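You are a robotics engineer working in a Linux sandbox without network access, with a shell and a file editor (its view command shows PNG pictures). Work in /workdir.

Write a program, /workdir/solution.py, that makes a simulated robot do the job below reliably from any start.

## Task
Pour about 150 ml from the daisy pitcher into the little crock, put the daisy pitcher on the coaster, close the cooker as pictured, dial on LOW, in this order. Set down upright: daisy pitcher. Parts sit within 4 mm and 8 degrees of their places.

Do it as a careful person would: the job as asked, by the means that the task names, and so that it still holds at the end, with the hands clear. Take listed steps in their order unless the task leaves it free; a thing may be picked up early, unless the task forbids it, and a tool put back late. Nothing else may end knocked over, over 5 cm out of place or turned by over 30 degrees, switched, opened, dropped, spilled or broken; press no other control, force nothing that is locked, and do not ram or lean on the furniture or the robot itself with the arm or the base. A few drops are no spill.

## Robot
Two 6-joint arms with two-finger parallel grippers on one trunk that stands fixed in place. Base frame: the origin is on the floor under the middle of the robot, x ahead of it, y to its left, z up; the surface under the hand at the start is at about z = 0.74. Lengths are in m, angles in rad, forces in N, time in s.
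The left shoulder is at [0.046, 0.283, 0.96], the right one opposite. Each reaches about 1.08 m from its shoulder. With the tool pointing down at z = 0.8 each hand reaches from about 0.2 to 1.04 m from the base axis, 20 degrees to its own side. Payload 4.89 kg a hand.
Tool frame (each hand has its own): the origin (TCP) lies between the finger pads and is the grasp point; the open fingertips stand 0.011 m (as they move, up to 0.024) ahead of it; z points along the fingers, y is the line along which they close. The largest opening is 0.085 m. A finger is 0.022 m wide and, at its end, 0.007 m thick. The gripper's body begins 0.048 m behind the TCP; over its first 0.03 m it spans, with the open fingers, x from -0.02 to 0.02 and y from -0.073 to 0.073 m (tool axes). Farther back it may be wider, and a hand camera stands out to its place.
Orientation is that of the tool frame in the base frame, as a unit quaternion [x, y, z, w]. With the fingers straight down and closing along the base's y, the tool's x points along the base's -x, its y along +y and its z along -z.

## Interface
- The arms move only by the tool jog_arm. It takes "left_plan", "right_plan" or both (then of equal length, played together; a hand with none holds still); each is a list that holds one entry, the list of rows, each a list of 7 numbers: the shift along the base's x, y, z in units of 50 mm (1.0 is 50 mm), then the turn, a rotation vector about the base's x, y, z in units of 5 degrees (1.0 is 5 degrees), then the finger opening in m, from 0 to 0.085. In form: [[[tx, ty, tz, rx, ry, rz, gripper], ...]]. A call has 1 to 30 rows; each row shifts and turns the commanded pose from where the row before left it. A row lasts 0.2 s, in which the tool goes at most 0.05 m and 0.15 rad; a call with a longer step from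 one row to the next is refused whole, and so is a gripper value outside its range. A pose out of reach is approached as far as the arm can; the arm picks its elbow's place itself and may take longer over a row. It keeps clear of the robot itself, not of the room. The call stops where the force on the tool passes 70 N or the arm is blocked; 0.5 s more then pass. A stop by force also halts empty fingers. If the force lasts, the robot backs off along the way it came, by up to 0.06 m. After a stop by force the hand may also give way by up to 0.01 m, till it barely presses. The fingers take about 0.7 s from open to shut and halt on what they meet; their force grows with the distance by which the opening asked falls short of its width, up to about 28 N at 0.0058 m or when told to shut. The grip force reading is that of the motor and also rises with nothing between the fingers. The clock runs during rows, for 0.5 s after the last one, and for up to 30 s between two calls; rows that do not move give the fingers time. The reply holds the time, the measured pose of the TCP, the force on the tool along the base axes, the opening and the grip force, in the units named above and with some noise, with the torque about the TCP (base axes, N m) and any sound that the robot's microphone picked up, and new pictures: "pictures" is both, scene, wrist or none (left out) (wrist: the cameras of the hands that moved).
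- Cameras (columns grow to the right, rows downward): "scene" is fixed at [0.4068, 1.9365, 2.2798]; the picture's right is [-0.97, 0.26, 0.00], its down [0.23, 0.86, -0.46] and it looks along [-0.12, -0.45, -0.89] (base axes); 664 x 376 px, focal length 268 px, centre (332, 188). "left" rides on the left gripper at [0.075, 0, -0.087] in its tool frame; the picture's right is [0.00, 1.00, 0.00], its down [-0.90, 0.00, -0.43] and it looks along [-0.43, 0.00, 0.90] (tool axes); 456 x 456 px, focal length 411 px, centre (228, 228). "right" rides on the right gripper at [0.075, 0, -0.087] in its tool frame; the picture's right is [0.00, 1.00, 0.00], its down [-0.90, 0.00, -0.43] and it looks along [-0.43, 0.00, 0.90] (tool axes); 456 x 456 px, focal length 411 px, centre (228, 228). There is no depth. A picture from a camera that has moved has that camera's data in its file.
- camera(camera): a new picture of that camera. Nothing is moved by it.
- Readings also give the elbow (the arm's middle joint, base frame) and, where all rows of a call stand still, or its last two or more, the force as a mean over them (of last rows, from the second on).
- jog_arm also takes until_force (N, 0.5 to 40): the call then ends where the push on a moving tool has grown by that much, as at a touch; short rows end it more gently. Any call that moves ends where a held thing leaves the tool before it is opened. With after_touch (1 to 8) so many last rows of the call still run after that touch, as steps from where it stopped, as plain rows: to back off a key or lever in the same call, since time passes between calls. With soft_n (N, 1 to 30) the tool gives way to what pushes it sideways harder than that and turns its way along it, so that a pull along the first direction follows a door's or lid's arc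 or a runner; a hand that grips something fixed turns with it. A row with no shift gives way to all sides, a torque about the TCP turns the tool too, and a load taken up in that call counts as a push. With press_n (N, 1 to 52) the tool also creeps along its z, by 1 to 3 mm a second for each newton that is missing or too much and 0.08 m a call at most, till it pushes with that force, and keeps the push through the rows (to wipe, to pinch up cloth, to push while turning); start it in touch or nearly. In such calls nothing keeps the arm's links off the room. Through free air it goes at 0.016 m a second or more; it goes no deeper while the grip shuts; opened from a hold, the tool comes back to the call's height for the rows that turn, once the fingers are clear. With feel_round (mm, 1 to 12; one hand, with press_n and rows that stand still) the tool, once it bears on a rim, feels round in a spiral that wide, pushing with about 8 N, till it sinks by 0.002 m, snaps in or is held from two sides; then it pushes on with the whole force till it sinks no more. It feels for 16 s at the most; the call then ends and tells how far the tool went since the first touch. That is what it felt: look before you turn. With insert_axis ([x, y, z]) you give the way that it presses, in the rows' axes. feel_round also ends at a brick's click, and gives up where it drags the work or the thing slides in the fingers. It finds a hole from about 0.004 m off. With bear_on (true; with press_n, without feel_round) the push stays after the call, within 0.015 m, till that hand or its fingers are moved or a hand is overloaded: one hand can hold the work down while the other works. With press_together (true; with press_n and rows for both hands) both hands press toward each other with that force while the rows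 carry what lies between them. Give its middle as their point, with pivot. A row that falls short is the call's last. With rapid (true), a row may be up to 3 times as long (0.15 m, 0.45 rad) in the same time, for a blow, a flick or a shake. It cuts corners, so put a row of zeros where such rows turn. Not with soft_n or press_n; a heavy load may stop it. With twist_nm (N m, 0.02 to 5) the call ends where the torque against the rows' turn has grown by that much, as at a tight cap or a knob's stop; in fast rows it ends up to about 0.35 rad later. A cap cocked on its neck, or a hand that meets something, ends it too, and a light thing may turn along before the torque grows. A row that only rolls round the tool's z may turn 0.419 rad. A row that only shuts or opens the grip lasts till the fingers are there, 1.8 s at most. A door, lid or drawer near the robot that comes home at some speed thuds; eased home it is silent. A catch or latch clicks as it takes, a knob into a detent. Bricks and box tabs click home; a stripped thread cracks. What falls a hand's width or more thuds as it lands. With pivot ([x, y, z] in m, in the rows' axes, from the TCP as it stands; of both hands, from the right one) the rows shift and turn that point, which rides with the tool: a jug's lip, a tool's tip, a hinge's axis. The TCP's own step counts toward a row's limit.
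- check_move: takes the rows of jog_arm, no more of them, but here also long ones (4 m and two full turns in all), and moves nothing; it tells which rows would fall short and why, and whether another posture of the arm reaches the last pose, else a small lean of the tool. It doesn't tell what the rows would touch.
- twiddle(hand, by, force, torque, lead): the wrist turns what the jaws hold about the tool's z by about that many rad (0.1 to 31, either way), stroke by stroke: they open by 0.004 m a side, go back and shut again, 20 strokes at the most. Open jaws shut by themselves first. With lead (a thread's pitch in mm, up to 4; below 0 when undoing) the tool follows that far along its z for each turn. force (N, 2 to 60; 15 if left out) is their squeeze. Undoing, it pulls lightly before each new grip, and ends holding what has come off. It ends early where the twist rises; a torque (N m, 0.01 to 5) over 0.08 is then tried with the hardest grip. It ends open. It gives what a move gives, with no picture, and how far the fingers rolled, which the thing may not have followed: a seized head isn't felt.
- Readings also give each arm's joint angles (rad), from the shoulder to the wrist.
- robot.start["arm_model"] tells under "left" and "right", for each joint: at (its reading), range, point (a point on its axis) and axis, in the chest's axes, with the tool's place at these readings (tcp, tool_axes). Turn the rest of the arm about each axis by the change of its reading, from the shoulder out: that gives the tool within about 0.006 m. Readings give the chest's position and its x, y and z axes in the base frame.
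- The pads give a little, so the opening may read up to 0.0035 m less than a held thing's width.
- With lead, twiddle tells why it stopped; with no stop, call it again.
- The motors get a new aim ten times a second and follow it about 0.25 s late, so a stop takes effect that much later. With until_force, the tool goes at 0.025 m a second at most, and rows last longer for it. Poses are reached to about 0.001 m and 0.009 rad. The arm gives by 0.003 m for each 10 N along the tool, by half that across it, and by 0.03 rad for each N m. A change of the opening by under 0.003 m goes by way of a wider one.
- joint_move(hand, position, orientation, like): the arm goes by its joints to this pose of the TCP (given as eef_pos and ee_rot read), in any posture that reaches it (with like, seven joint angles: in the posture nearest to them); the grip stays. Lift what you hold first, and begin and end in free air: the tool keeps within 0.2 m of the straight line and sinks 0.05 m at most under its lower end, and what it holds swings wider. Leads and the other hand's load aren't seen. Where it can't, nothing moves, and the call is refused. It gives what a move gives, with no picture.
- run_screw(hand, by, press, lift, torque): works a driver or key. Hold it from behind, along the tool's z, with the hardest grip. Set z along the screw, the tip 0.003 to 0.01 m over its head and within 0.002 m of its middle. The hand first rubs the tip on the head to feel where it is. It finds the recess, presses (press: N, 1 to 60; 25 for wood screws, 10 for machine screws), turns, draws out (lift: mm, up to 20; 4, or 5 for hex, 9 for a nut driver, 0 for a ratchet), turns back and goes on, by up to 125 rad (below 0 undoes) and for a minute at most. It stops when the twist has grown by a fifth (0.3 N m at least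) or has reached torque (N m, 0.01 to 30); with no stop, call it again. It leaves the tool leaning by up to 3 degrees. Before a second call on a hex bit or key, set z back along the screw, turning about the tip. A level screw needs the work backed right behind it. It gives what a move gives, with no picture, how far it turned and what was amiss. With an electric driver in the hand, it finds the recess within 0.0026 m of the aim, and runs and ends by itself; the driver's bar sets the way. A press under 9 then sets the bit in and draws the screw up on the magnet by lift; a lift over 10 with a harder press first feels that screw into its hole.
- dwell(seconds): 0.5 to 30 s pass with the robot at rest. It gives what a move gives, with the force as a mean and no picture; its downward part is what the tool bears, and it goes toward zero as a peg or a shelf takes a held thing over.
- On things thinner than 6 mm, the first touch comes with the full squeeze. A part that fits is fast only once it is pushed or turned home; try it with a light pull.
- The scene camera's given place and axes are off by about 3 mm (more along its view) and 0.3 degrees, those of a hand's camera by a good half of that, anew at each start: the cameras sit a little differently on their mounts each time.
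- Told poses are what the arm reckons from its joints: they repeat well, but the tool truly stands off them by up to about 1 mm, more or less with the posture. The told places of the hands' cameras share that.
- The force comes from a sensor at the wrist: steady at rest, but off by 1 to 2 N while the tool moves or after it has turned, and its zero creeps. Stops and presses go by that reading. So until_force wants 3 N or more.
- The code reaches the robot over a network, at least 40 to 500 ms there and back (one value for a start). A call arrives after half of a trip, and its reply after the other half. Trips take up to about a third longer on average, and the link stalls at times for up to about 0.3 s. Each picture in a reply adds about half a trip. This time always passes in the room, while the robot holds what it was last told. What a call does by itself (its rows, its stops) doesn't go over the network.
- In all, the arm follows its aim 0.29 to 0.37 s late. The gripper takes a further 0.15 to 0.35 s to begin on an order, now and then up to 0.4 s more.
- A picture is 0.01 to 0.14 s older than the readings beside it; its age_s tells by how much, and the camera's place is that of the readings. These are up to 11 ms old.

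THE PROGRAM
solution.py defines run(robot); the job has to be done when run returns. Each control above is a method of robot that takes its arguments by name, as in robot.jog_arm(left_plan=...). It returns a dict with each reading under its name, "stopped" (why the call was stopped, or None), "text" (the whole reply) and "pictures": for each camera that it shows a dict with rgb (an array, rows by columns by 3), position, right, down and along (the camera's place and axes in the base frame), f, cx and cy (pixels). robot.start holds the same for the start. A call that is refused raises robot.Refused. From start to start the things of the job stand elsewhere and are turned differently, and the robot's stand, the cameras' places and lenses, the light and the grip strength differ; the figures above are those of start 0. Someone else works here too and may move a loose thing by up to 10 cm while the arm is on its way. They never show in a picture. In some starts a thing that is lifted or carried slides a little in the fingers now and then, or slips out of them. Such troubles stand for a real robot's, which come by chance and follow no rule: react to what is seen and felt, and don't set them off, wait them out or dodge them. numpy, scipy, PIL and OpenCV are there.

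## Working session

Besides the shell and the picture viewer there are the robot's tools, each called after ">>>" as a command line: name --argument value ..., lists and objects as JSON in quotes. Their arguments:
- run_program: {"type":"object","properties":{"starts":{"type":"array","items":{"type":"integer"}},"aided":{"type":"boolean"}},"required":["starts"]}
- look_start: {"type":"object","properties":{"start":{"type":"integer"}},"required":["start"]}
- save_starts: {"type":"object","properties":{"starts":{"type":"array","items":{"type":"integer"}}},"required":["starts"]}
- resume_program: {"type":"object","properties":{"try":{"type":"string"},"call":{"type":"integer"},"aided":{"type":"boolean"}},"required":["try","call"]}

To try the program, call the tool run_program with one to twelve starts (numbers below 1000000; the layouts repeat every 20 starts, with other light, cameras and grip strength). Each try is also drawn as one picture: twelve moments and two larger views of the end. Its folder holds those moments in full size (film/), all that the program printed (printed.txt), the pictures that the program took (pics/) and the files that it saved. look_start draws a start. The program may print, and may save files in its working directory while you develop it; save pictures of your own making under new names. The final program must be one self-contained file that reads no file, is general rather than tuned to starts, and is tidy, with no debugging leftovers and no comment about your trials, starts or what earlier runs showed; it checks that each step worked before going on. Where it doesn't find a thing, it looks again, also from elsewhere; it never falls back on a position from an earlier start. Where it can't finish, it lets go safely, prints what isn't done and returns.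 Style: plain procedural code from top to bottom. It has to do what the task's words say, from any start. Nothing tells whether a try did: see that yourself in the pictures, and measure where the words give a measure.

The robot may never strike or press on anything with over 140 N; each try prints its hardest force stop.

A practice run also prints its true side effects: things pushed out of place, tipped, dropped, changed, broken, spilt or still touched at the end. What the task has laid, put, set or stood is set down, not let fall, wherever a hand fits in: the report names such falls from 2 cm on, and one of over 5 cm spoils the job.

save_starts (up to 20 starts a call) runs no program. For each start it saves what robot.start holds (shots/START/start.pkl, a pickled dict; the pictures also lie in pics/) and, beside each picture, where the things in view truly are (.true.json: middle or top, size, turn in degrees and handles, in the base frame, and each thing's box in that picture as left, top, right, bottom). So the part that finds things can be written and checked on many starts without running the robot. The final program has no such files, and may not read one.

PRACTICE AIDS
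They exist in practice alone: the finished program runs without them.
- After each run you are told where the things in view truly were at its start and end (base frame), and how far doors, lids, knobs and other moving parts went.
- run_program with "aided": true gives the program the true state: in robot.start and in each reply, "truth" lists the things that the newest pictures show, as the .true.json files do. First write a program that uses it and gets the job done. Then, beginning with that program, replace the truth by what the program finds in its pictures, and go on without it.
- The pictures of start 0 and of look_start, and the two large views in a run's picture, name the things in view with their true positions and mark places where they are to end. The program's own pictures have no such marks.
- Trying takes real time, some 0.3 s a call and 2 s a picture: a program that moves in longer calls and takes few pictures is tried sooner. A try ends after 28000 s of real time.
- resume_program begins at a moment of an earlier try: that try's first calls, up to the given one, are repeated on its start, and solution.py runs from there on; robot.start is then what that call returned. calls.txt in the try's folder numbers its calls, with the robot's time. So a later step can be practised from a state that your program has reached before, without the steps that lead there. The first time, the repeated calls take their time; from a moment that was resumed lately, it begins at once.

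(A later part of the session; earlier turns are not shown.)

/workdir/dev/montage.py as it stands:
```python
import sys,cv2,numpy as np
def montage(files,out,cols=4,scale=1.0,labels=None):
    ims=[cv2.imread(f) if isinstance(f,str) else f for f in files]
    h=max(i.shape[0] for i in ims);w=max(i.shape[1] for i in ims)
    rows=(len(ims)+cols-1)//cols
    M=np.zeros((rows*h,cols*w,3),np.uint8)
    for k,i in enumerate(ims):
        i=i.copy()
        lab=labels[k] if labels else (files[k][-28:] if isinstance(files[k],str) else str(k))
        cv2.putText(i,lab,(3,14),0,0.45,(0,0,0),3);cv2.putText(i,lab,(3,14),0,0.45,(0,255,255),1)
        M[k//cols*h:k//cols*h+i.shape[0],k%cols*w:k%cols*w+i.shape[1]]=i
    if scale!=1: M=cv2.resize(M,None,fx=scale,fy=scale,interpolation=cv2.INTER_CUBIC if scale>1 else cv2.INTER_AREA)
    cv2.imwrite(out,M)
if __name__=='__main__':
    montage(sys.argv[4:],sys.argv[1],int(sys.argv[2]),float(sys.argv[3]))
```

View /workdir/view/a.png

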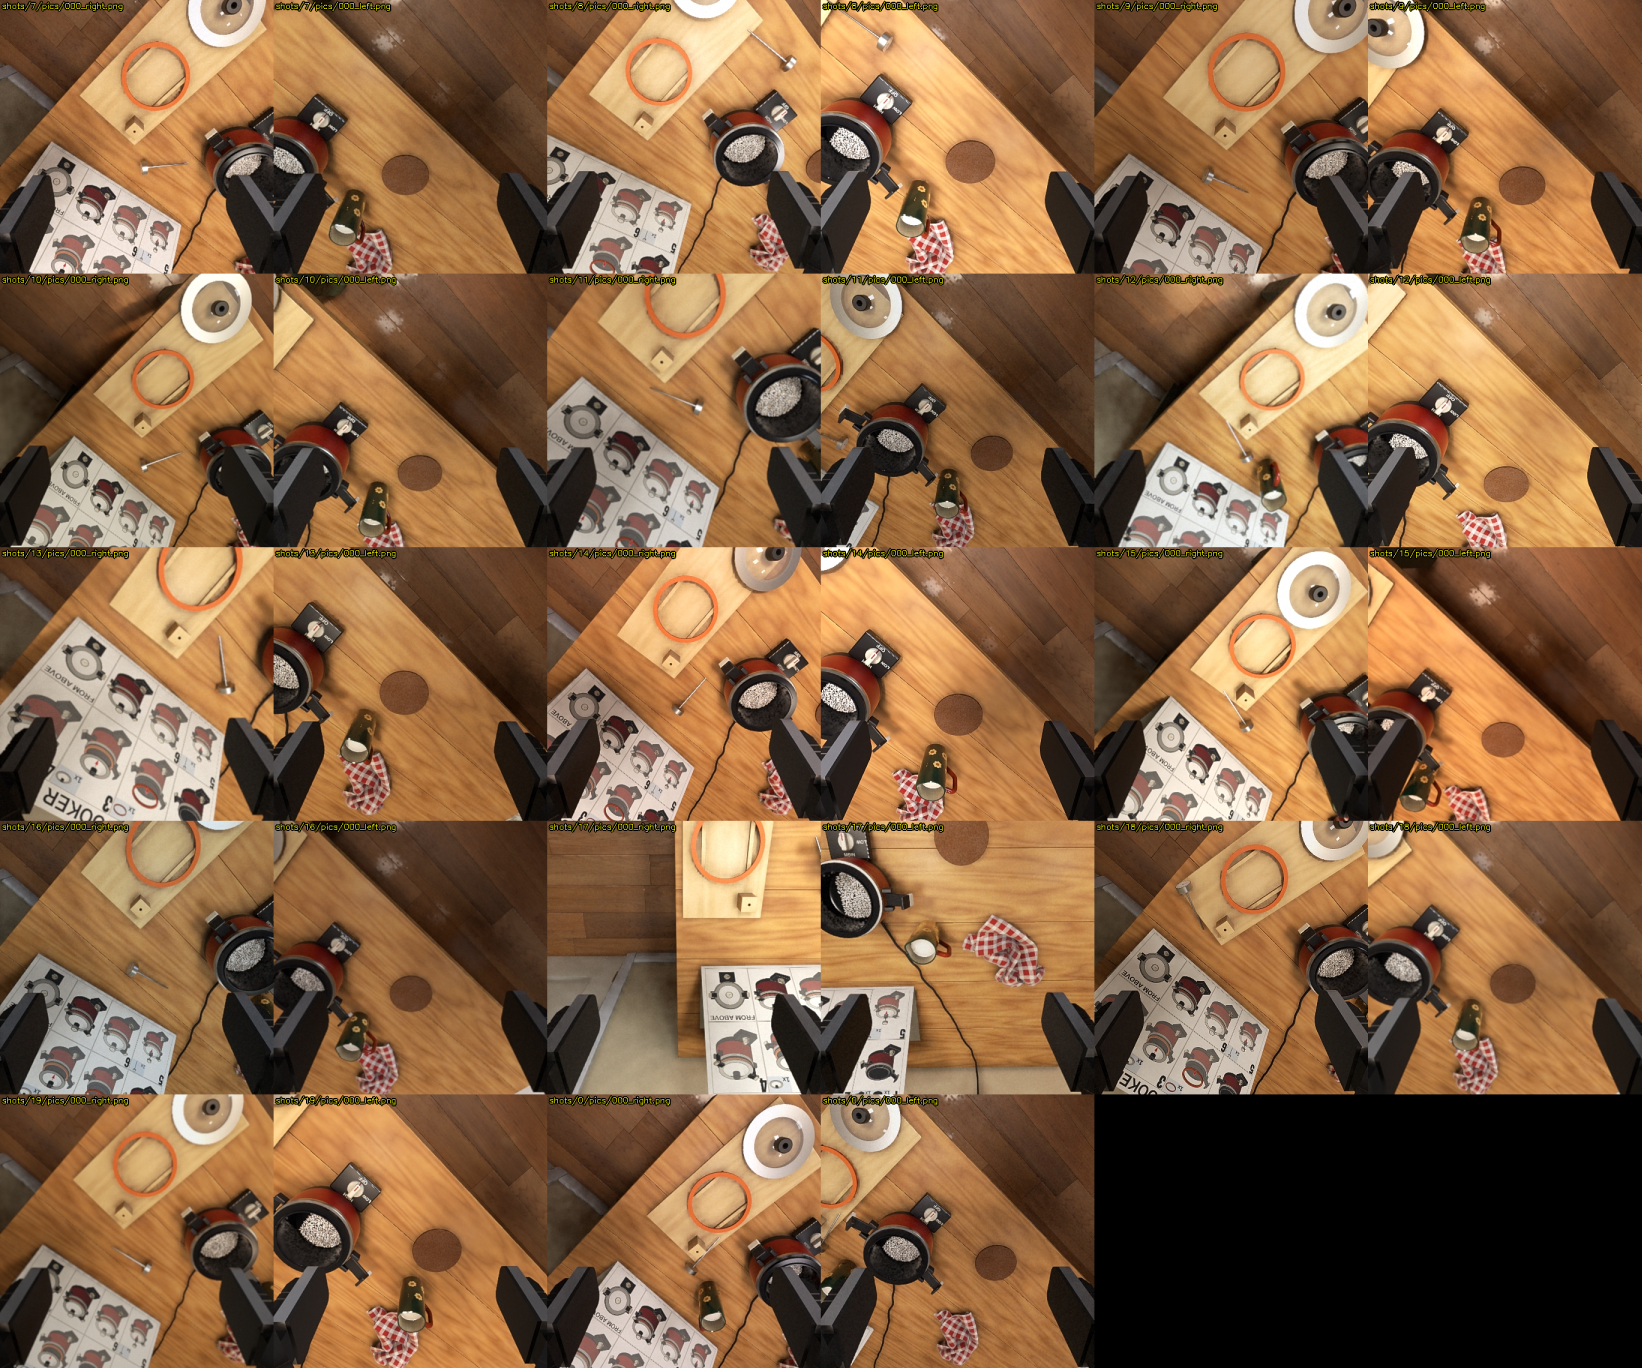

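View /workdir/view/b.png

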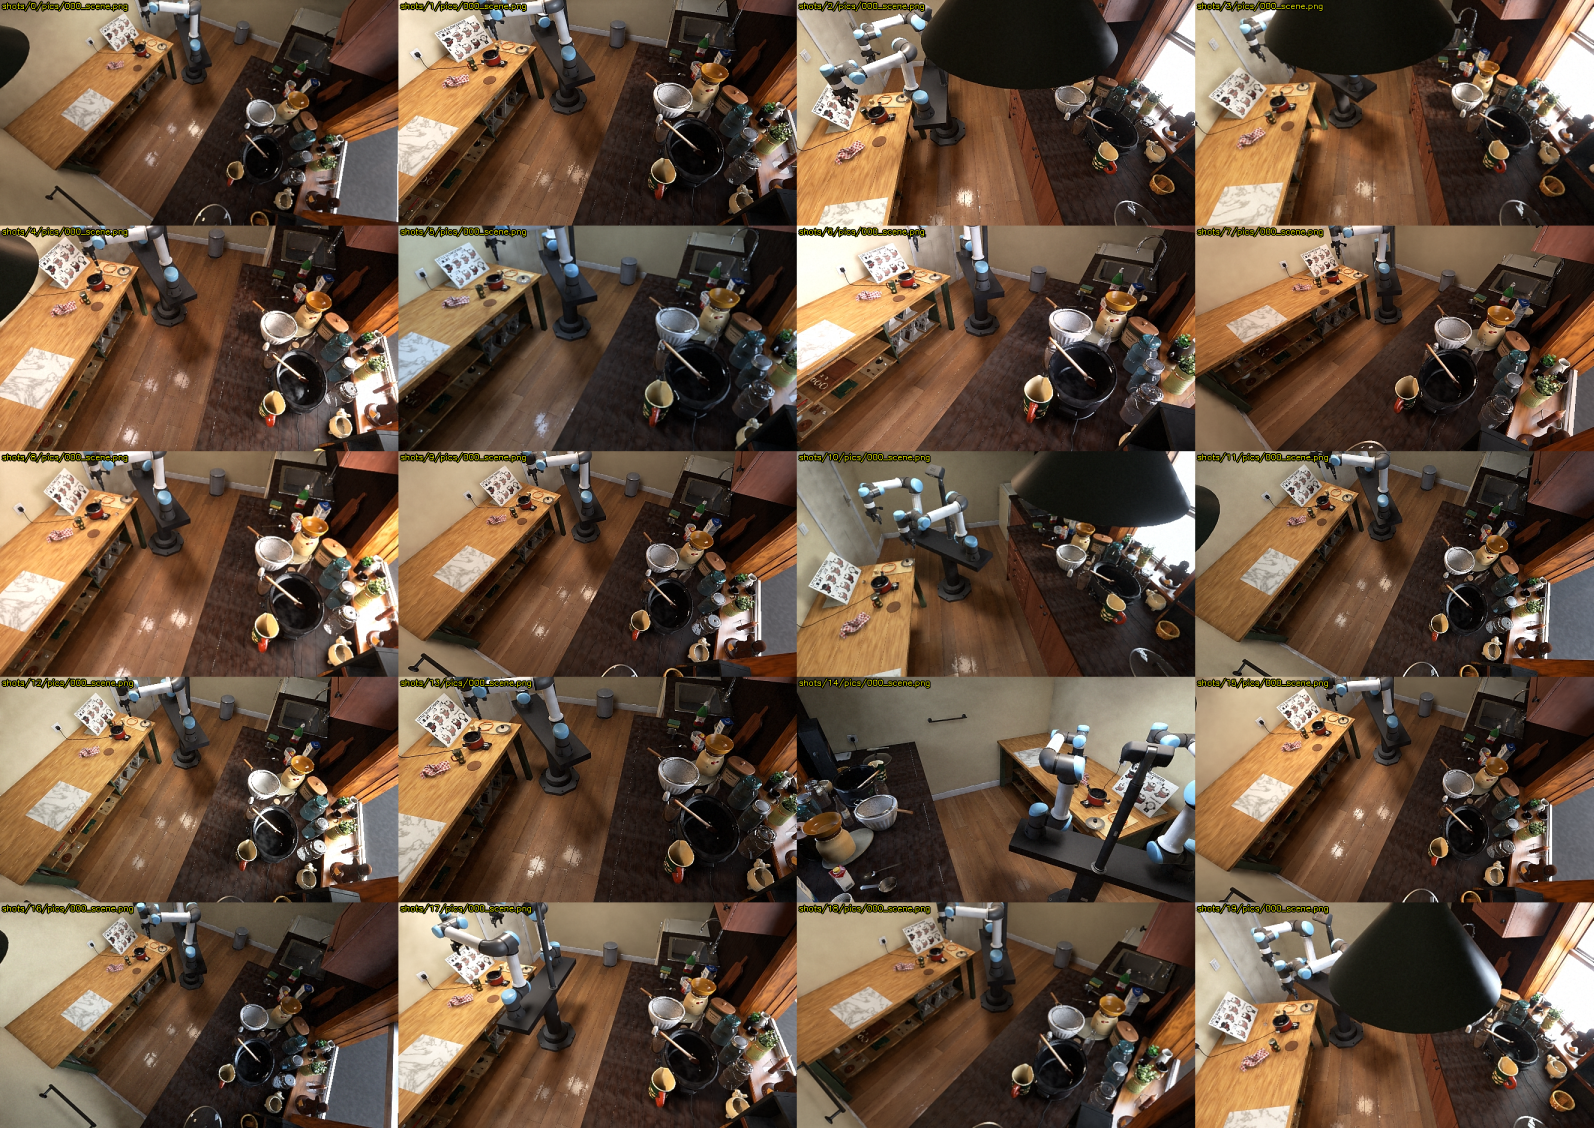

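```bash
cd /workdir; cat > dev/base0.py <<'E'
import numpy as np, cv2, pickle
from scipy.spatial.transform import Rotation as Rot
S={}
def note(r):
    S['r']=r
    for t in r.get('truth') or []: S.setdefault('T',{})[t['name']]=t
    return r
def pose(h):
    r=S['r']; return np.array(r[h+'_eef_pos']),Rot.from_quat(r[h+'_ee_rot']).as_matrix()
def unit(v): v=np.array(v,float); return v/np.linalg.norm(v)
def hd(a): return np.array([np.cos(np.radians(a)),np.sin(np.radians(a)),0.])
UP=np.array([0,0,1.])
def frame(z,x):
    z=unit(z);x=np.array(x,float);x=unit(x-z*(x@z));return np.c_[x,np.cross(z,x),z]
G={'left':0.085,'right':0.085}
def move(h,p,R=None,g=None,step=0.04,turn=0.13,hold=0,**kw):
    p0,R0=pose(h)
    if R is None:R=R0
    if g is not None:G[h]=g
    d=np.array(p)-p0; w=Rot.from_matrix(R@R0.T).as_rotvec()
    n=int(max(1,np.ceil(np.linalg.norm(d)/step),np.ceil(np.linalg.norm(w)/turn)))
    rows=[[*(d/n/0.05),*(np.degrees(w)/n/5),G[h]]]*n+[[0]*6+[G[h]]]*hold
    rows=[[float(v) for v in r] for r in rows]
    for i in range(0,len(rows),30):
        r=note(S['robot'].jog_arm(**{h+'_plan':[rows[i:i+30]]},**kw))
        if r['stopped']: print('STOP',r['stopped']);break
    p1,R1=pose(h)
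    print(h,'t',r['clock'],'at',p1,'err',np.round((p1-p)*1000,1),round(np.degrees(Rot.from_matrix(R@R1.T).magnitude()),2),'F',r[h+'_force'],'T',r[h+'_torque'],'w',r[h+'_grip_width'],r[h+'_finger_force'],[l for l in r['text'].split('\n') if 'sound' in l or 'heard' in l])
    return r
CP=np.array([0.075,0,-0.087]); CR=np.array([[0,1,0],[-0.9026,0,-0.4305],[-0.4305,0,0.9026]]).T
def campose(target,az,el,dist,up=None):
    n=hd(az)*np.cos(np.radians(el))+UP*np.sin(np.radians(el))
    al=-n
    u=(UP*np.cos(np.radians(el))-hd(az)*np.sin(np.radians(el))) if up is None else np.array(up,float)
    dn=-unit(u-al*(u@al)); C=np.c_[np.cross(dn,al),dn,al]
    R=Rot.from_matrix(C@CR.T).as_matrix()
    return np.array(target)+n*dist-R@CP,R
def snap(h,name=None):
    r=S['robot'].camera(camera=h)
    for t in r.get('truth') or []: S.setdefault('T',{})[t['name']]=t
    return r['pictures'][h]
def init(robot):
    S['robot']=robot; note(robot.start); np.set_printoptions(precision=4,suppress=True)
E
cat dev/base0.py > solution.py; cat >> solution.py <<'E'
def run(robot):
    init(robot); T=S['T']
    L=np.array(T['slow cooker leaflet']['centre'])
    r=move('left',[0.35,0.5,1.2])
    print(r['text'])
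    r=robot.camera(camera='right'); print(r.keys(), r['text'])
    side=hd(-145); n=hd(125)
    move('right',*campose(L,125,55,0.45,up=-UP)); snap('right')
    for u,v in((-.11,-.05),(.11,-.05),(.11,.06),(-.11,.06)):
        move('right',*campose(L+side*u+v*(UP*.8-n*.6),125,55,0.26,up=-UP)); snap('right')
    c=np.array(T['little crock']['centre'])
    move('right',*campose(c,135,90,0.3,up=hd(135))); snap('right')
    move('right',*campose(c,135,60,0.28,up=hd(135))); snap('right')
    move('right',*campose(c+hd(135)*0.102-UP*0.04,135,80,0.22,up=hd(135))); snap('right')
    for nme in('lid seal','little cooker lid','dial thermometer'):
        c=np.array(T[nme]['centre'])
        move('right',*campose(c,180,90,0.25,up=hd(180))); snap('right')
        move('right',*campose(c,180,55,0.25,up=hd(180))); snap('right')
    print(T)
    print(robot.check_move(right_plan=[[[20,0,0,0,0,0,0.05]]]))
    print(robot.check_move(right_plan=[[[0,0,1,0,0,0,0.05]]]))
E
```

```text
(no output)
```

>>> run_program --starts '[3]' --aided true

```text
start 3: the program ran to its end; ended at 42 s after 32 calls; force stops 0; side effects: none; picture: runs/002_start3/film.png
truly, at the start (base frame, m): daisy pitcher middle [0.835, 0.177, 0.8], turned -137.0 degrees; little crock middle [0.682, 0.067, 0.811], turned -135.0 degrees; coaster top [0.764, 0.304, 0.746], turned 45.0 degrees; little slow cooker middle [0.662, 0.087, 0.788], turned -135.0 degrees; lid seal middle [0.518, -0.126, 0.764], turned -135.0 degrees; little cooker lid middle [0.38, -0.036, 0.775], turned -53.0 degrees; dial thermometer middle [0.679, -0.149, 0.75], turned 19.0 degrees; right lid clip middle [0.604, -0.011, 0.833], turned to 70.0 degrees (shut 0.0, open 70.0); drying board middle [0.493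, -0.101, 0.767], turned -135.0 degrees; slow cooker leaflet middle [0.865, -0.283, 0.873], turned -145.0 degrees
truly, at the end (base frame, m): daisy pitcher middle [0.835, 0.177, 0.8], turned -137.0 degrees; little crock middle [0.682, 0.067, 0.811], turned -135.0 degrees; coaster top [0.764, 0.304, 0.746], turned 45.0 degrees; little slow cooker middle [0.662, 0.087, 0.788], turned -135.0 degrees; lid seal middle [0.518, -0.126, 0.764], turned -135.0 degrees; little cooker lid middle [0.38, -0.036, 0.775], turned -53.0 degrees; dial thermometer middle [0.679, -0.149, 0.75], turned 19.0 degrees; right lid clip middle [0.604, -0.011, 0.833], turned to 70.0 degrees (shut 0.0, open 70.0); drying board middle [0.493, -0.101, 0.767], turned -135.0 degrees; slow cooker leaflet middle [0.865, -0.283, 0.873], turned -145.0 degrees; little cooker dial middle [0.61, 0.139, 0.777], turned to 0.0 degrees (shut 0.0, open 180.0); left lid clip middle [0.76, 0.145, 0.833], turned to 70.0 degrees (shut 0.0, open 70.0)
truly, parts that move: right lid clip turns from 0 (shut) to 70 (open) degrees: 70 at the start, 70 to 70 on the way, 70 at the end; left lid clip turns from 0 (shut) to 70 (open) degrees: 70 at the start, 70 to 70 on the way, 70 at the end; light switch rocker turns from -7 (shut) to 7 (open) degrees: 7 at the start, 7 to 7 on the way, 7 at the end; second light switch rocker turns from -7 (shut) to 7 (open) degrees: 7 at the start, 7 to 7 on the way, 7 at the end; little cooker dial turns from 0 (shut) to 180 (open) degrees: 0 at the start, 0 to 0 on the way, 0 at the end
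aw': -145.0, 'tilt': 0, 'foot_top_z': [0.74, 1.005]}, {'name': 'little cooker dial', 'centre': [0.61, 0.139, 0.777], 'handles': [[0.61, 0.139, 0.782]], 'moves': 'turns', 'axis': [0.0, 0.0, -1.0], 'pivot': [0.61, 0.139, 0.768], 'now': 0.0, 'shut_open': [0.0, 180.0]}, {'name': 'left lid clip', 'centre': [0.76, 0.145, 0.833], 'handles': [[0.771, 0.155, 0.827]], 'moves': 'turns', 'axis': [-0.71, 0.71, 0.0], 'pivot': [0.741, 0.126, 0.822], 'now': 70.0, 'shut_open': [0.0, 70.0]}], 'pictures': {}}
{'stopped': None, 'text': 'every row is in reach', 'every row is in reach': '', 'truth': [{'name': 'daisy pitcher', 'centre': [0.835, 0.177, 0.8], 'size': [0.092, 0.058, 0.12], 'yaw': -137.0, 'tilt': 0, 'foot_top_z': [0.74, 0.86]}, {'name': 'little crock', 'centre': [0.682, 0.067, 0.811], 'size': [0.14, 0.138, 0.082], 'yaw': -135.0, 'tilt': 0, 'foot_top_z': [0.77, 0.852]}, {'name': 'coaster', 'top': [0.764, 0.304, 0.746], 'size': [0.08, 0.08], 'yaw': 45.0}, {'name': 'little slow cooker', 'centre': [0.662, 0.087, 0.788], 'size': [0.182, 0.205, 0.096], 'yaw': -135.0, 'tilt': 0, 'foot_top_z': [0.74, 0.836]}, {'name': 'lid seal', 'centre': [0.518, -0.126, 0.764], 'size': [0.138, 0.138, 0.008], 'yaw': -135.0, 'tilt': 0, 'foot_top_z': [0.76, 0.768]}, {'name': 'little cooker lid', 'centre': [0.38, -0.036, 0.775], 'size': [0.138, 0.136, 0.05], 'yaw': -53.0, 'tilt': 0, 'foot_top_z': [0.75, 0.8]}, {'name': 'dial thermometer', 'centre': [0.679, -0.149, 0.75], 'size': [0.034, 0.034, 0.117], 'yaw': 19.0, 'tilt': 82, 'foot_top_z': [0.722, 0.778]}, {'name': 'right lid clip', 'centre': [0.604, -0.011, 0.833], 'handles': [[0.594, -0.021, 0.827]], 'moves': 'turns', 'axis': [0.71, -0.71, 0.0], 'pivot': [0.624, 0.008, 0.822], 'now': 70.0, 'shut_open': [0.0, 70.0]}, {'name': 'drying board', 'centre': [0.493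, -0.101, 0.767], 'size': [0.17, 0.36, 0.055], 'yaw': -135.0, 'tilt': 0, 'foot_top_z': [0.74, 0.795]}, {'name': 'slow cooker leaflet', 'centre': [0.865, -0.283, 0.873], 'size': [0.42, 0.193, 0.265], 'yaw': -145.0, 'tilt': 0, 'foot_top_z': [0.74, 1.005]}, {'name': 'little cooker dial', 'centre': [0.61, 0.139, 0.777], 'handles': [[0.61, 0.139, 0.782]], 'moves': 'turns', 'axis': [0.0, 0.0, -1.0], 'pivot': [0.61, 0.139, 0.768], 'now': 0.0, 'shut_open': [0.0, 180.0]}, {'name': 'left lid clip', 'centre': [0.76, 0.145, 0.833], 'handles': [[0.771, 0.155, 0.827]], 'moves': 'turns', 'axis': [-0.71, 0.71, 0.0], 'pivot': [0.741, 0.126, 0.822], 'now': 70.0, 'shut_open': [0.0, 70.0]}], 'pictures': {}}
```

```bash
cd /workdir; ls runs/002_start3 runs/002_start3/pics; cut -c1-400 runs/002_start3/printed.txt; head -5 runs/002_start3/calls.txt | cut -c1-300; python3 - <<'E'
import glob,cv2,sys
sys.path.insert(0,'dev')
from montage import montage
f=sorted(glob.glob('runs/002_start3/pics/*right.png'))
print(f)
ims=[cv2.imread(x)[::-1,::-1] for x in f]
montage(ims[-14:-9],'view/a.png',3,1.3)
montage(ims[-9:],'view/b.png',3,1.1)
E
```

```text
runs/002_start3:
calls.txt
film
film.png
pics
printed.txt
solution.py

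runs/002_start3/pics:
000_left.json
000_left.png
000_right.json
000_right.png
000_scene.json
000_scene.png
002_right.json
002_right.png
005_right.json
005_right.png
007_right.json
007_right.png
010_right.json
010_right.png
012_right.json
012_right.png
014_right.json
014_right.png
017_right.json
017_right.png
020_right.json
020_right.png
022_right.json
022_right.png
024_right.json
024_right.png
027_right.json
027_right.png
029_right.json
029_right.png
032_right.json
032_right.png
034_right.json
034_right.png
037_right.json
037_right.png
left t 2.2 at [0.3498 0.5002 1.2007] err [-0.2  0.2  0.7] 0.32 F [0.8, 0.3, -0.1] T [-0.04, 0.1, -0.02] w 0.0852 0.1 []
clock: 2.2
left_eef_pos: [0.3498, 0.5002, 1.2007]
left_ee_rot: [0.0, 1.0, -0.002, 0.002]
left_force: [0.8, 0.3, -0.1]
left_torque: [-0.04, 0.1, -0.02]
left_grip_width: 0.0852
left_finger_force: 0.1
left_joint angles: [-0.735, -0.508, 0.0, 1.791, 1.283, 1.566, -0.737]
left_elbow: [-0.0889, 0.2759, 1.3311]
right_eef_pos: [0.5772, -0.159, 1.14]
right_ee_rot: [0.0, 1.0, 0.0, 0.0]
right_force: [-0.1, -0.2, 0.0]
right_torque: [0.04, -0.03, -0.01]
right_grip_width: 0.0852
right_finger_force: 0.0
right_joint angles: [0.234, 0.169, 0.0, 1.393, 1.562, 1.571, 0.234]
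right_elbow: [0.1279, -0.397, 1.379]
left joints allow a turn about the tool's z of: [2.269, -3.665]
chest position: [-0.0, 0.0002, 0.96]
chest axes: [[1.0, 0.0001, 0.0], [-0.0001, 1.0, 0.0], [0.0, 0.0, 1.0]]
dict_keys(['stopped', 'text', 'taken', 'truth', 'pictures']) taken
right t 5.2 at [ 0.7683 -0.1437  1.1679] err [ 0.7  0.2 -0.3] 0.13 F [0.3, 2.5, 2.5] T [-0.28, 0.05, 0.01] w 0.0852 0.1 []
right t 7.8 at [ 0.9028 -0.1458  0.972 ] err [-0.2 -0.3 -0.6] 0.1 F [0.9, 2.7, 2.1] T [-0.33, 0.11, -0.02] w 0.0852 0.1 []
right t 11.3 at [ 0.7233 -0.2709  0.9732] err [0.5 0.8 0.6] 0.06 F [0.3, 2.5, 1.4] T [-0.33, 0.03, -0.03] w 0.0852 0.1 []
right t 13.2 at [ 0.7602 -0.3261  1.06  ] err [-0.5 -0.3 -0.6] 0.1 F [0.1, 3.2, 2.0] T [-0.42, 0.03, 0.0] w 0.0852 0.1 []
right t 16.1 at [ 0.91   -0.2203  1.0599] err [-30.9 -20.7  -0.7] 0.55 F [0.5, 2.2, 1.8] T [-0.27, 0.05, 0.01] w 0.0852 0.0 []
right t 19.4 at [0.7033 0.0448 1.0004] err [-0.1 -0.8  0.2] 0.28 F [1.3, 2.1, -0.5] T [-0.27, 0.16, 0.2] w 0.0852 0.1 []
right t 22.6 at [0.6396 0.1073 0.9721] err [-1.1 -1.  -0.5] 0.26 F [1.1, 2.2, 1.6] T [-0.31, 0.14, 0.0] w 0.0852 0.0 []
right t 24.6 at [0.6179 0.1319 0.8847] err [0.4 0.4 0.9] 0.37 F [1.0, 2.1, 1.2] T [-0.33, 0.09, 0.11] w 0.0852 0.0 []
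right t 27.4 at [ 0.5472 -0.1262  0.9022] err [-1.  -0.2 -1. ] 0.54 F [0.9, 1.1, -0.5] T [-0.17, 0.14, 0.08] w 0.0852 0.1 []
right t 29.7 at [ 0.4632 -0.1259  0.8957] err [0.3 0.1 0.3] 0.58 F [-0.2, 0.4, 0.4] T [-0.02, -0.02, 0.01] w 0.0852 0.1 []
right t 32.1 at [ 0.4101 -0.0354  0.914 ] err [-0.1  0.6 -0.2] 0.15 F [1.3, 0.4, -1.3] T [-0.04, 0.24, 0.07] w 0.0852 0.0 []
right t 34.4 at [ 0.3256 -0.0363  0.906 ] err [ 0.7 -0.3 -0.4] 0.46 F [0.0, 0.9, 0.8] T [-0.1, 0.0, -0.01] w 0.0852 0.0 []
right t 38.9 at [ 0.7089 -0.1485  0.8906] err [-0.3  0.5  1.4] 0.57 F [0.6, 0.4, -0.9] T [-0.07, 0.12, 0.0] w 0.0852 0.1 []
right t 41.2 at [ 0.6236 -0.1493  0.8816] err [-0.3 -0.3  0.2] 0.26 F [0.4, 0.2, 0.1] T [-0.04, 0.04, 0.0] w 0.0852 0.2 []
{'daisy pitcher': {'name': 'daisy pitcher', 'centre': [0.835, 0.177, 0.8], 'size': [0.092, 0.058, 0.12], 'yaw': -137.0, 'tilt': 0, 'foot_top_z': [0.74, 0.86]}, 'little crock': {'name': 'little crock', 'centre': [0.682, 0.067, 0.811], 'size': [0.14, 0.138, 0.082], 'yaw': -135.0, 'tilt': 0, 'foot_top_z': [0.77, 0.852]}, 'coaster': {'name': 'coaster', 'top': [0.764, 0.304, 0.746], 'size': [0.08, 0.08
{'stopped': None, 'text': 'right hand would fall short: row 1 (row 1: joint 3 at its end (1 is at the shoulder); short by 0.652 m and 0.0 rad; no clear posture reaches the last pose from here)', 'right hand would fall short': 'row 1 (row 1: joint 3 at its end (1 is at the shoulder); short by 0.652 m and 0.0 rad; no clear posture reaches the last pose from here)', 'truth': [{'name': 'daisy pitcher'
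{'stopped': None, 'text': 'every row is in reach', 'every row is in reach': '', 'truth': [{'name': 'daisy pitcher', 'centre': [0.835, 0.177, 0.8], 'size': [0.092, 0.058, 0.12], 'yaw': -137.0, 'tilt': 0, 'foot_top_z': [0.74, 0.86]}, {'name': 'little crock', 'centre': [0.682, 0.067, 0.811], 'size': [0.14, 0.138, 0.082], 'yaw': -135.0, 'tilt': 0, 'foot_top_z': [0.77, 0.852]}, {'name': 'coaster', 'top
1 2.2 s jog_arm
2 2.5 s camera
3 5.2 s jog_arm
4 5.5 s camera
5 7.8 s jog_arm
['runs/002_start3/pics/000_right.png', 'runs/002_start3/pics/002_right.png', 'runs/002_start3/pics/005_right.png', 'runs/002_start3/pics/007_right.png', 'runs/002_start3/pics/010_right.png', 'runs/002_start3/pics/012_right.png', 'runs/002_start3/pics/014_right.png', 'runs/002_start3/pics/017_right.png', 'runs/002_start3/pics/020_right.png', 'runs/002_start3/pics/022_right.png', 'runs/002_start3/pics/024_right.png', 'runs/002_start3/pics/027_right.png', 'runs/002_start3/pics/029_right.png', 'runs/002_start3/pics/032_right.png', 'runs/002_start3/pics/034_right.png', 'runs/002_start3/pics/037_right.png']
```

View /workdir/view/a.png

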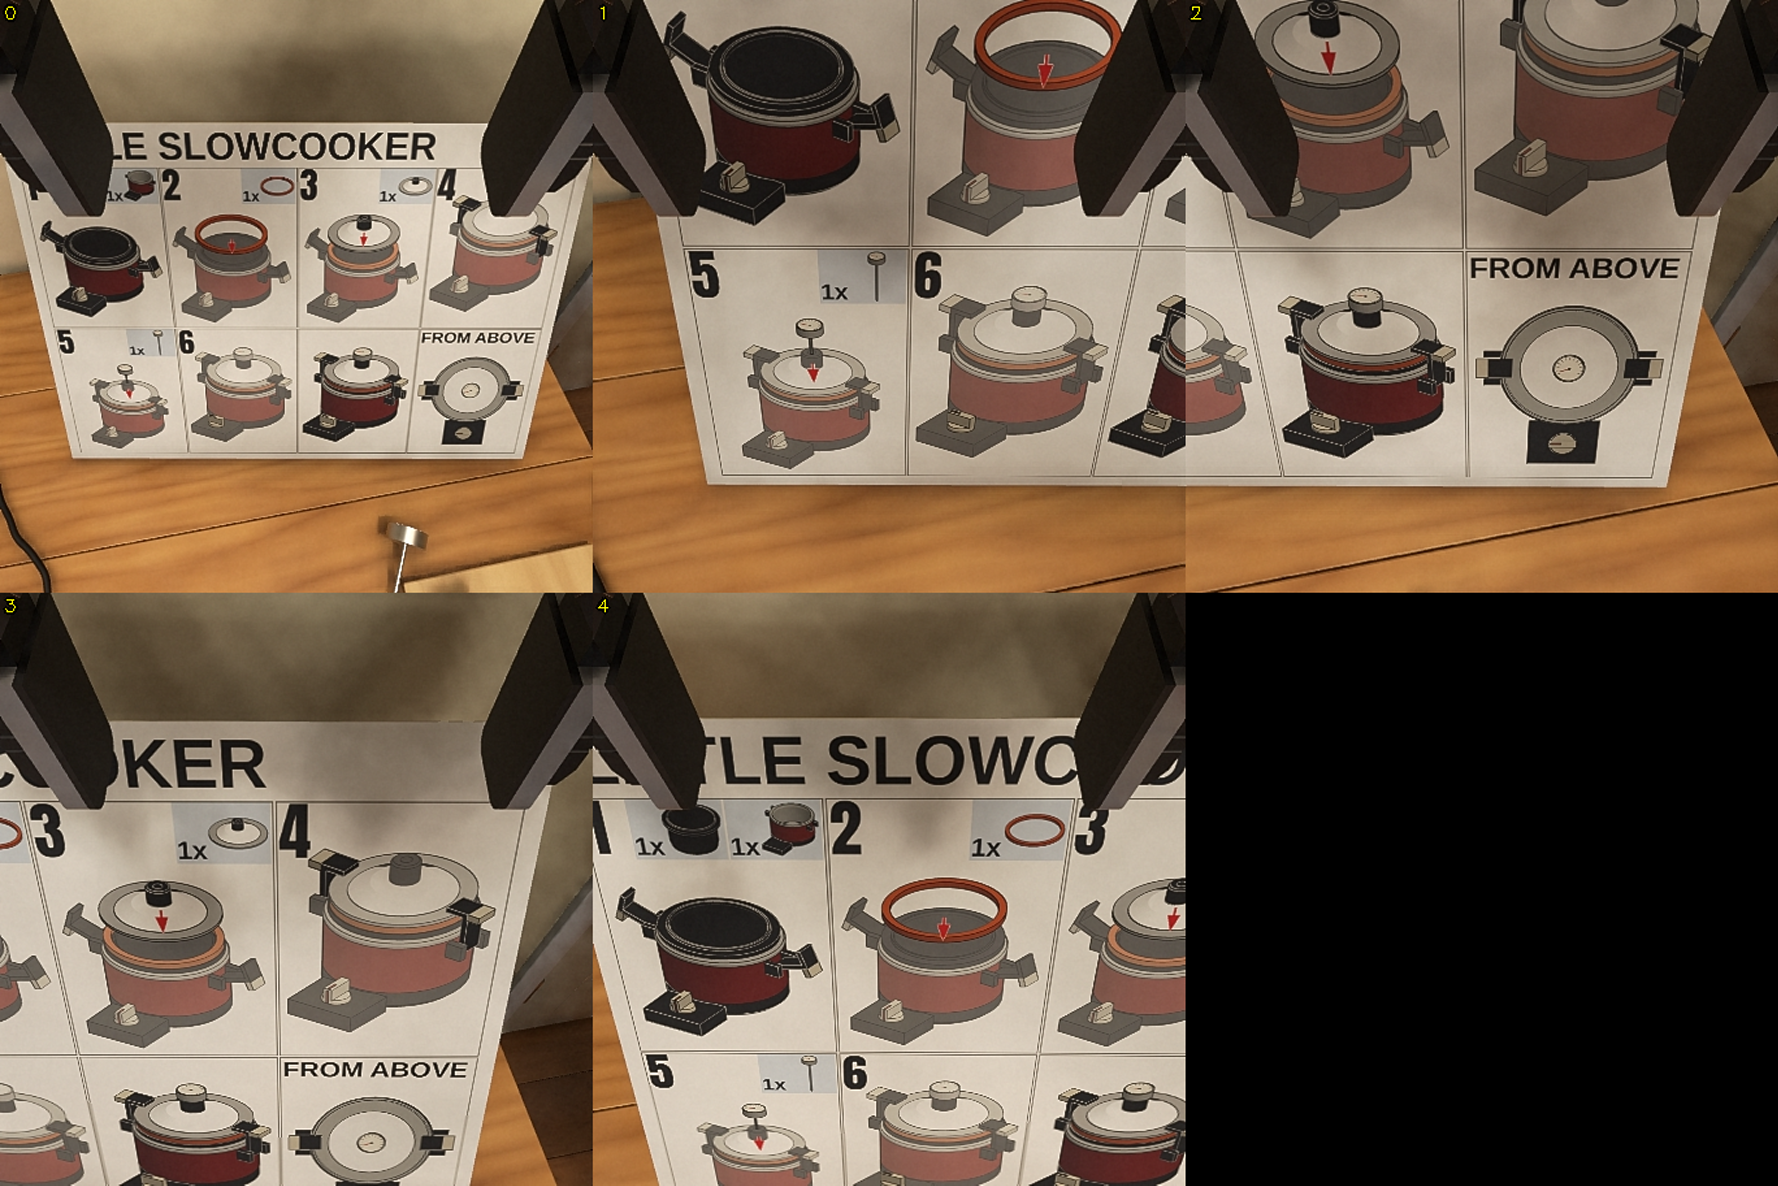

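View /workdir/view/b.png

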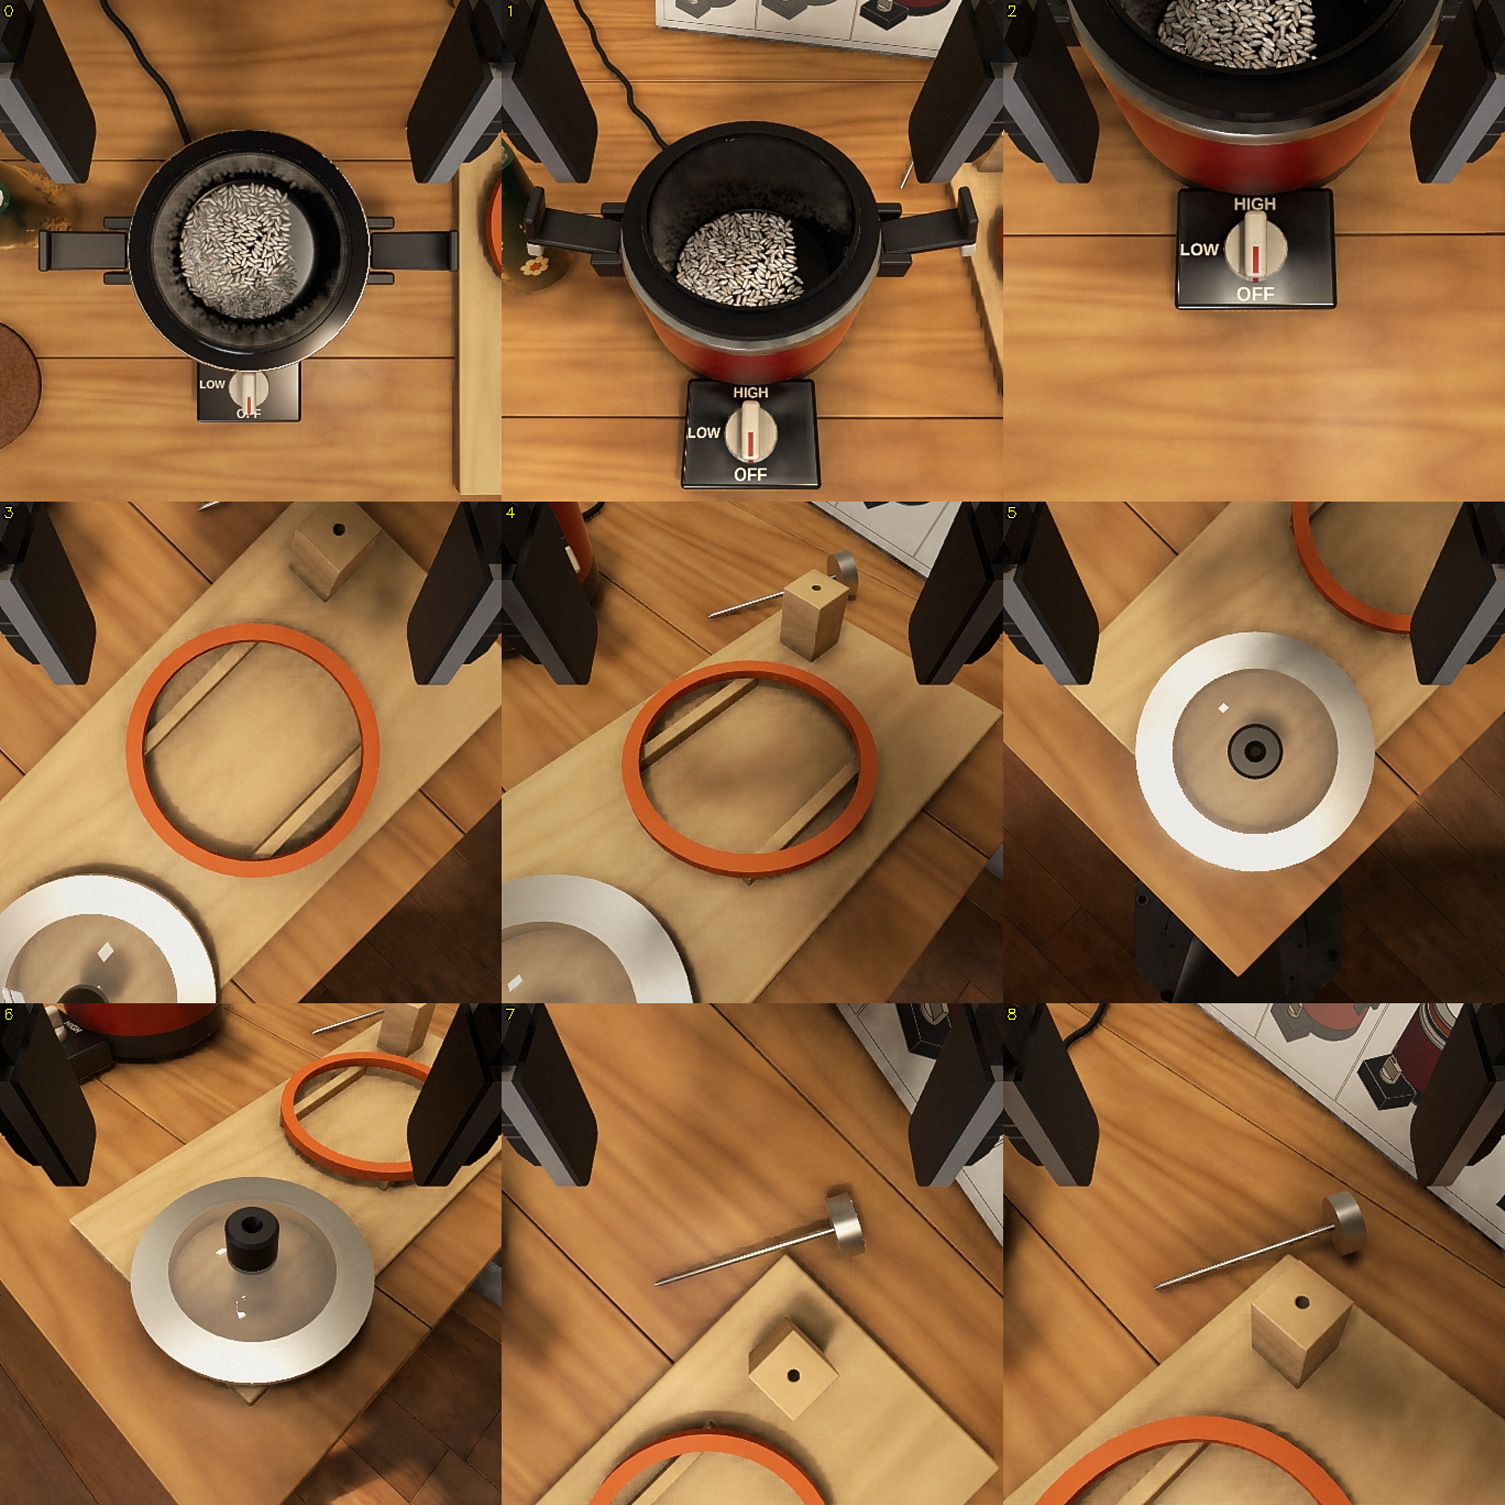

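```bash
cd /workdir; cat dev/base0.py > solution.py; cat >> solution.py <<'E'
def run(robot):
    init(robot); T=S['T']
    move('right',[0.4,-0.45,1.2])
    h='left'
    c=np.array(T['daisy pitcher']['centre'])
    move(h,*campose(c+UP*.06,135,90,0.25,up=hd(135))); snap(h)
    move(h,*campose(c+UP*.06+hd(-137)*.017,135,90,0.17,up=hd(135))); snap(h)
    move(h,*campose(c+UP*.03,135,50,0.22,up=hd(135))); snap(h)
    move(h,*campose(c,133,20,0.22,up=-UP)); snap(h)
    c=np.array(T['little crock']['centre'])
    move(h,*campose(c+UP*.04+hd(45)*.09,135,8,0.22,up=-UP)); snap(h)
    move(h,*campose(c+UP*.04+hd(45)*.085,135,0,0.17,up=-UP)); snap(h)
    move(h,*campose(c+UP*.04+hd(45)*.085,135,0,0.26,up=-UP))
    move(h,*campose(c+UP*.04,135,0,0.26,up=-UP)); snap(h)
    move(h,*campose(c+UP*.03+hd(45)*.09,135,40,0.19,up=-UP)); snap(h)
    move(h,*campose(c+UP*.03+hd(45)*.09,135,90,0.18,up=hd(135))); snap(h)
    move(h,pose(h)[0]+UP*.1)
    c=np.array(T['little cooker lid']['centre'])
    move(h,*campose(c,110,40,0.3,up=-UP)); 
    move(h,*campose(c+UP*.02,110,15,0.24,up=-UP)); snap(h)
    r=robot.dwell(seconds=2); print(r['text'])
E
```

```text
(no output)
```

>>> run_program --starts '[3]' --aided true

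```text
start 3: the program ran to its end; ended at 35 s after 25 calls; force stops 0; side effects: none; picture: runs/003_start3/film.png
truly, at the start (base frame, m): daisy pitcher middle [0.835, 0.177, 0.8], turned -137.0 degrees; little crock middle [0.682, 0.067, 0.811], turned -135.0 degrees; coaster top [0.764, 0.304, 0.746], turned 45.0 degrees; little slow cooker middle [0.662, 0.087, 0.788], turned -135.0 degrees; lid seal middle [0.518, -0.126, 0.764], turned -135.0 degrees; little cooker lid middle [0.38, -0.036, 0.775], turned -53.0 degrees; dial thermometer middle [0.679, -0.149, 0.75], turned 19.0 degrees; right lid clip middle [0.604, -0.011, 0.833], turned to 70.0 degrees (shut 0.0, open 70.0); drying board middle [0.493, -0.101, 0.767], turned -135.0 degrees; slow cooker leaflet middle [0.865, -0.283, 0.873], turned -145.0 degrees
truly, at the end (base frame, m): daisy pitcher middle [0.835, 0.177, 0.8], turned -137.0 degrees; little crock middle [0.682, 0.067, 0.811], turned -135.0 degrees; coaster top [0.764, 0.304, 0.746], turned 45.0 degrees; little slow cooker middle [0.662, 0.087, 0.788], turned -135.0 degrees; lid seal middle [0.518, -0.126, 0.764], turned -135.0 degrees; little cooker lid middle [0.38, -0.036, 0.775], turned -53.0 degrees; dial thermometer middle [0.679, -0.149, 0.75], turned 19.0 degrees; drying board middle [0.493, -0.101, 0.767], turned -135.0 degrees; right lid clip middle [0.604, -0.011, 0.833], turned to 70.0 degrees (shut 0.0, open 70.0); second light switch rocker middle [0.757, -0.635, 1.193], turned to 7.0 degrees (shut -7.0, open 7.0); light switch rocker middle [0.776, -0.616, 1.193], turned to 7.0 degrees (shut -7.0, open 7.0); left lid clip middle [0.76, 0.145, 0.833], turned to 70.0 degrees (shut 0.0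, open 70.0)
truly, parts that move: right lid clip turns from 0 (shut) to 70 (open) degrees: 70 at the start, 70 to 70 on the way, 70 at the end; second light switch rocker turns from -7 (shut) to 7 (open) degrees: 7 at the start, 7 to 7 on the way, 7 at the end; light switch rocker turns from -7 (shut) to 7 (open) degrees: 7 at the start, 7 to 7 on the way, 7 at the end; left lid clip turns from 0 (shut) to 70 (open) degrees: 70 at the start, 70 to 70 on the way, 70 at the end; little cooker dial turns from 0 (shut) to 180 (open) degrees: 0 at the start, 0 to 0 on the way, 0 at the end
right t 2.6 at [ 0.4001 -0.449   1.2006] err [0.1 1.  0.6] 0.26 F [-0.3, 0.8, 0.3] T [-0.12, -0.04, 0.02] w 0.0852 0.1 []
left t 5.9 at [0.7937 0.1803 1.0358] err [-62.7  24.7  36.6] 9.79 F [0.3, 3.3, 1.9] T [-0.57, -0.01, 0.17] w 0.0852 0.1 []
left t 7.7 at [0.7977 0.1776 1.0242] err [-46.3  33.6 105. ] 8.57 F [-0.1, 3.8, 1.4] T [-0.62, -0.05, 0.16] w 0.0852 0.0 []
left t 10.1 at [0.8012 0.2099 0.9336] err [-0.6 -0.3  0.5] 0.26 F [-1.6, 3.6, -0.7] T [-0.53, -0.25, -0.04] w 0.0852 0.0 []
left t 12.4 at [0.7723 0.2448 0.8658] err [0.2 0.3 0. ] 0.25 F [-1.2, 3.3, -2.1] T [-0.42, -0.29, -0.16] w 0.0852 0.1 []
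left t 14.4 at [0.6719 0.2038 0.8964] err [-0.3 -0.3  0.3] 0.11 F [-1.3, 3.3, -3.4] T [-0.5, -0.42, -0.2] w 0.0852 0.0 []
left t 16.1 at [0.7004 0.1692 0.8806] err [ 0.1  0.2 -0.6] 0.39 F [-1.2, 2.7, -3.5] T [-0.43, -0.43, -0.17] w 0.0852 0.0 []
left t 18.1 at [0.6366 0.2316 0.8812] err [-0. -1. -0.] 0.56 F [-1.4, 2.9, -3.5] T [-0.42, -0.45, -0.2] w 0.0852 0.1 []
left t 19.6 at [0.5763 0.1731 0.8814] err [-0.2  0.6  0.2] 0.48 F [-1.6, 2.9, -3.7] T [-0.47, -0.47, -0.15] w 0.0852 0.0 []
left t 22.1 at [0.7173 0.1598 0.9147] err [ 0.8  0.  -0.4] 0.49 F [-1.7, 4.0, -1.0] T [-0.57, -0.28, -0.09] w 0.0852 0.1 []
left t 24.9 at [0.766  0.1098 0.9098] err [-1.   0.5 -0.4] 0.24 F [0.3, 4.8, 1.1] T [-0.74, 0.0, 0.24] w 0.0852 0.3 []
left t 26.8 at [0.7658 0.1097 0.9916] err [ -0.2  -0.1 -18.2] 0.25 F [0.2, 4.6, 1.6] T [-0.74, -0.02, 0.23] w 0.0852 0.2 []
left t 30.3 at [0.3357 0.0823 0.9203] err [-1.4  0.4  0.5] 0.33 F [-1.2, 6.0, -1.9] T [-0.89, -0.2, -0.08] w 0.0852 0.1 []
left t 32.0 at [0.3409 0.0742 0.8579] err [0.9 0.3 0.3] 0.64 F [-2.0, 5.7, -2.1] T [-0.74, -0.3, -0.04] w 0.0852 0.1 []
clock: 35.2
left_eef_pos: [0.3408, 0.0745, 0.8577]
left_ee_rot: [0.521, 0.746, -0.24, 0.339]
left_force: [-2.1, 5.6, -1.8]
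left_mean force: [-1.92, 5.63, -1.84]
left_torque: [-0.67, -0.29, -0.03]
left_grip_width: 0.0852
left_finger_force: 0.0
left_joint angles: [0.169, 0.354, 0.0, 2.759, 3.63, 0.852, -0.853]
left_elbow: [0.204, 0.3881, 1.3589]
right_eef_pos: [0.3999, -0.4493, 1.2004]
right_ee_rot: [0.0, 1.0, 0.0, 0.0]
right_force: [0.2, 0.3, 0.2]
right_mean force: [0.33, 0.28, 0.03]
right_torque: [-0.01, 0.04, 0.01]
right_grip_width: 0.0852
right_finger_force: 0.0
right_joint angles: [-0.49, -0.405, 0.0, 1.738, 1.333, 1.571, -0.49]
right_elbow: [-0.084, -0.335, 1.3511]
chest position: [-0.0, 0.0002, 0.96]
chest axes: [[1.0, 0.0, 0.0], [0.0, 1.0, 0.0], [0.0, 0.0, 1.0]]
```

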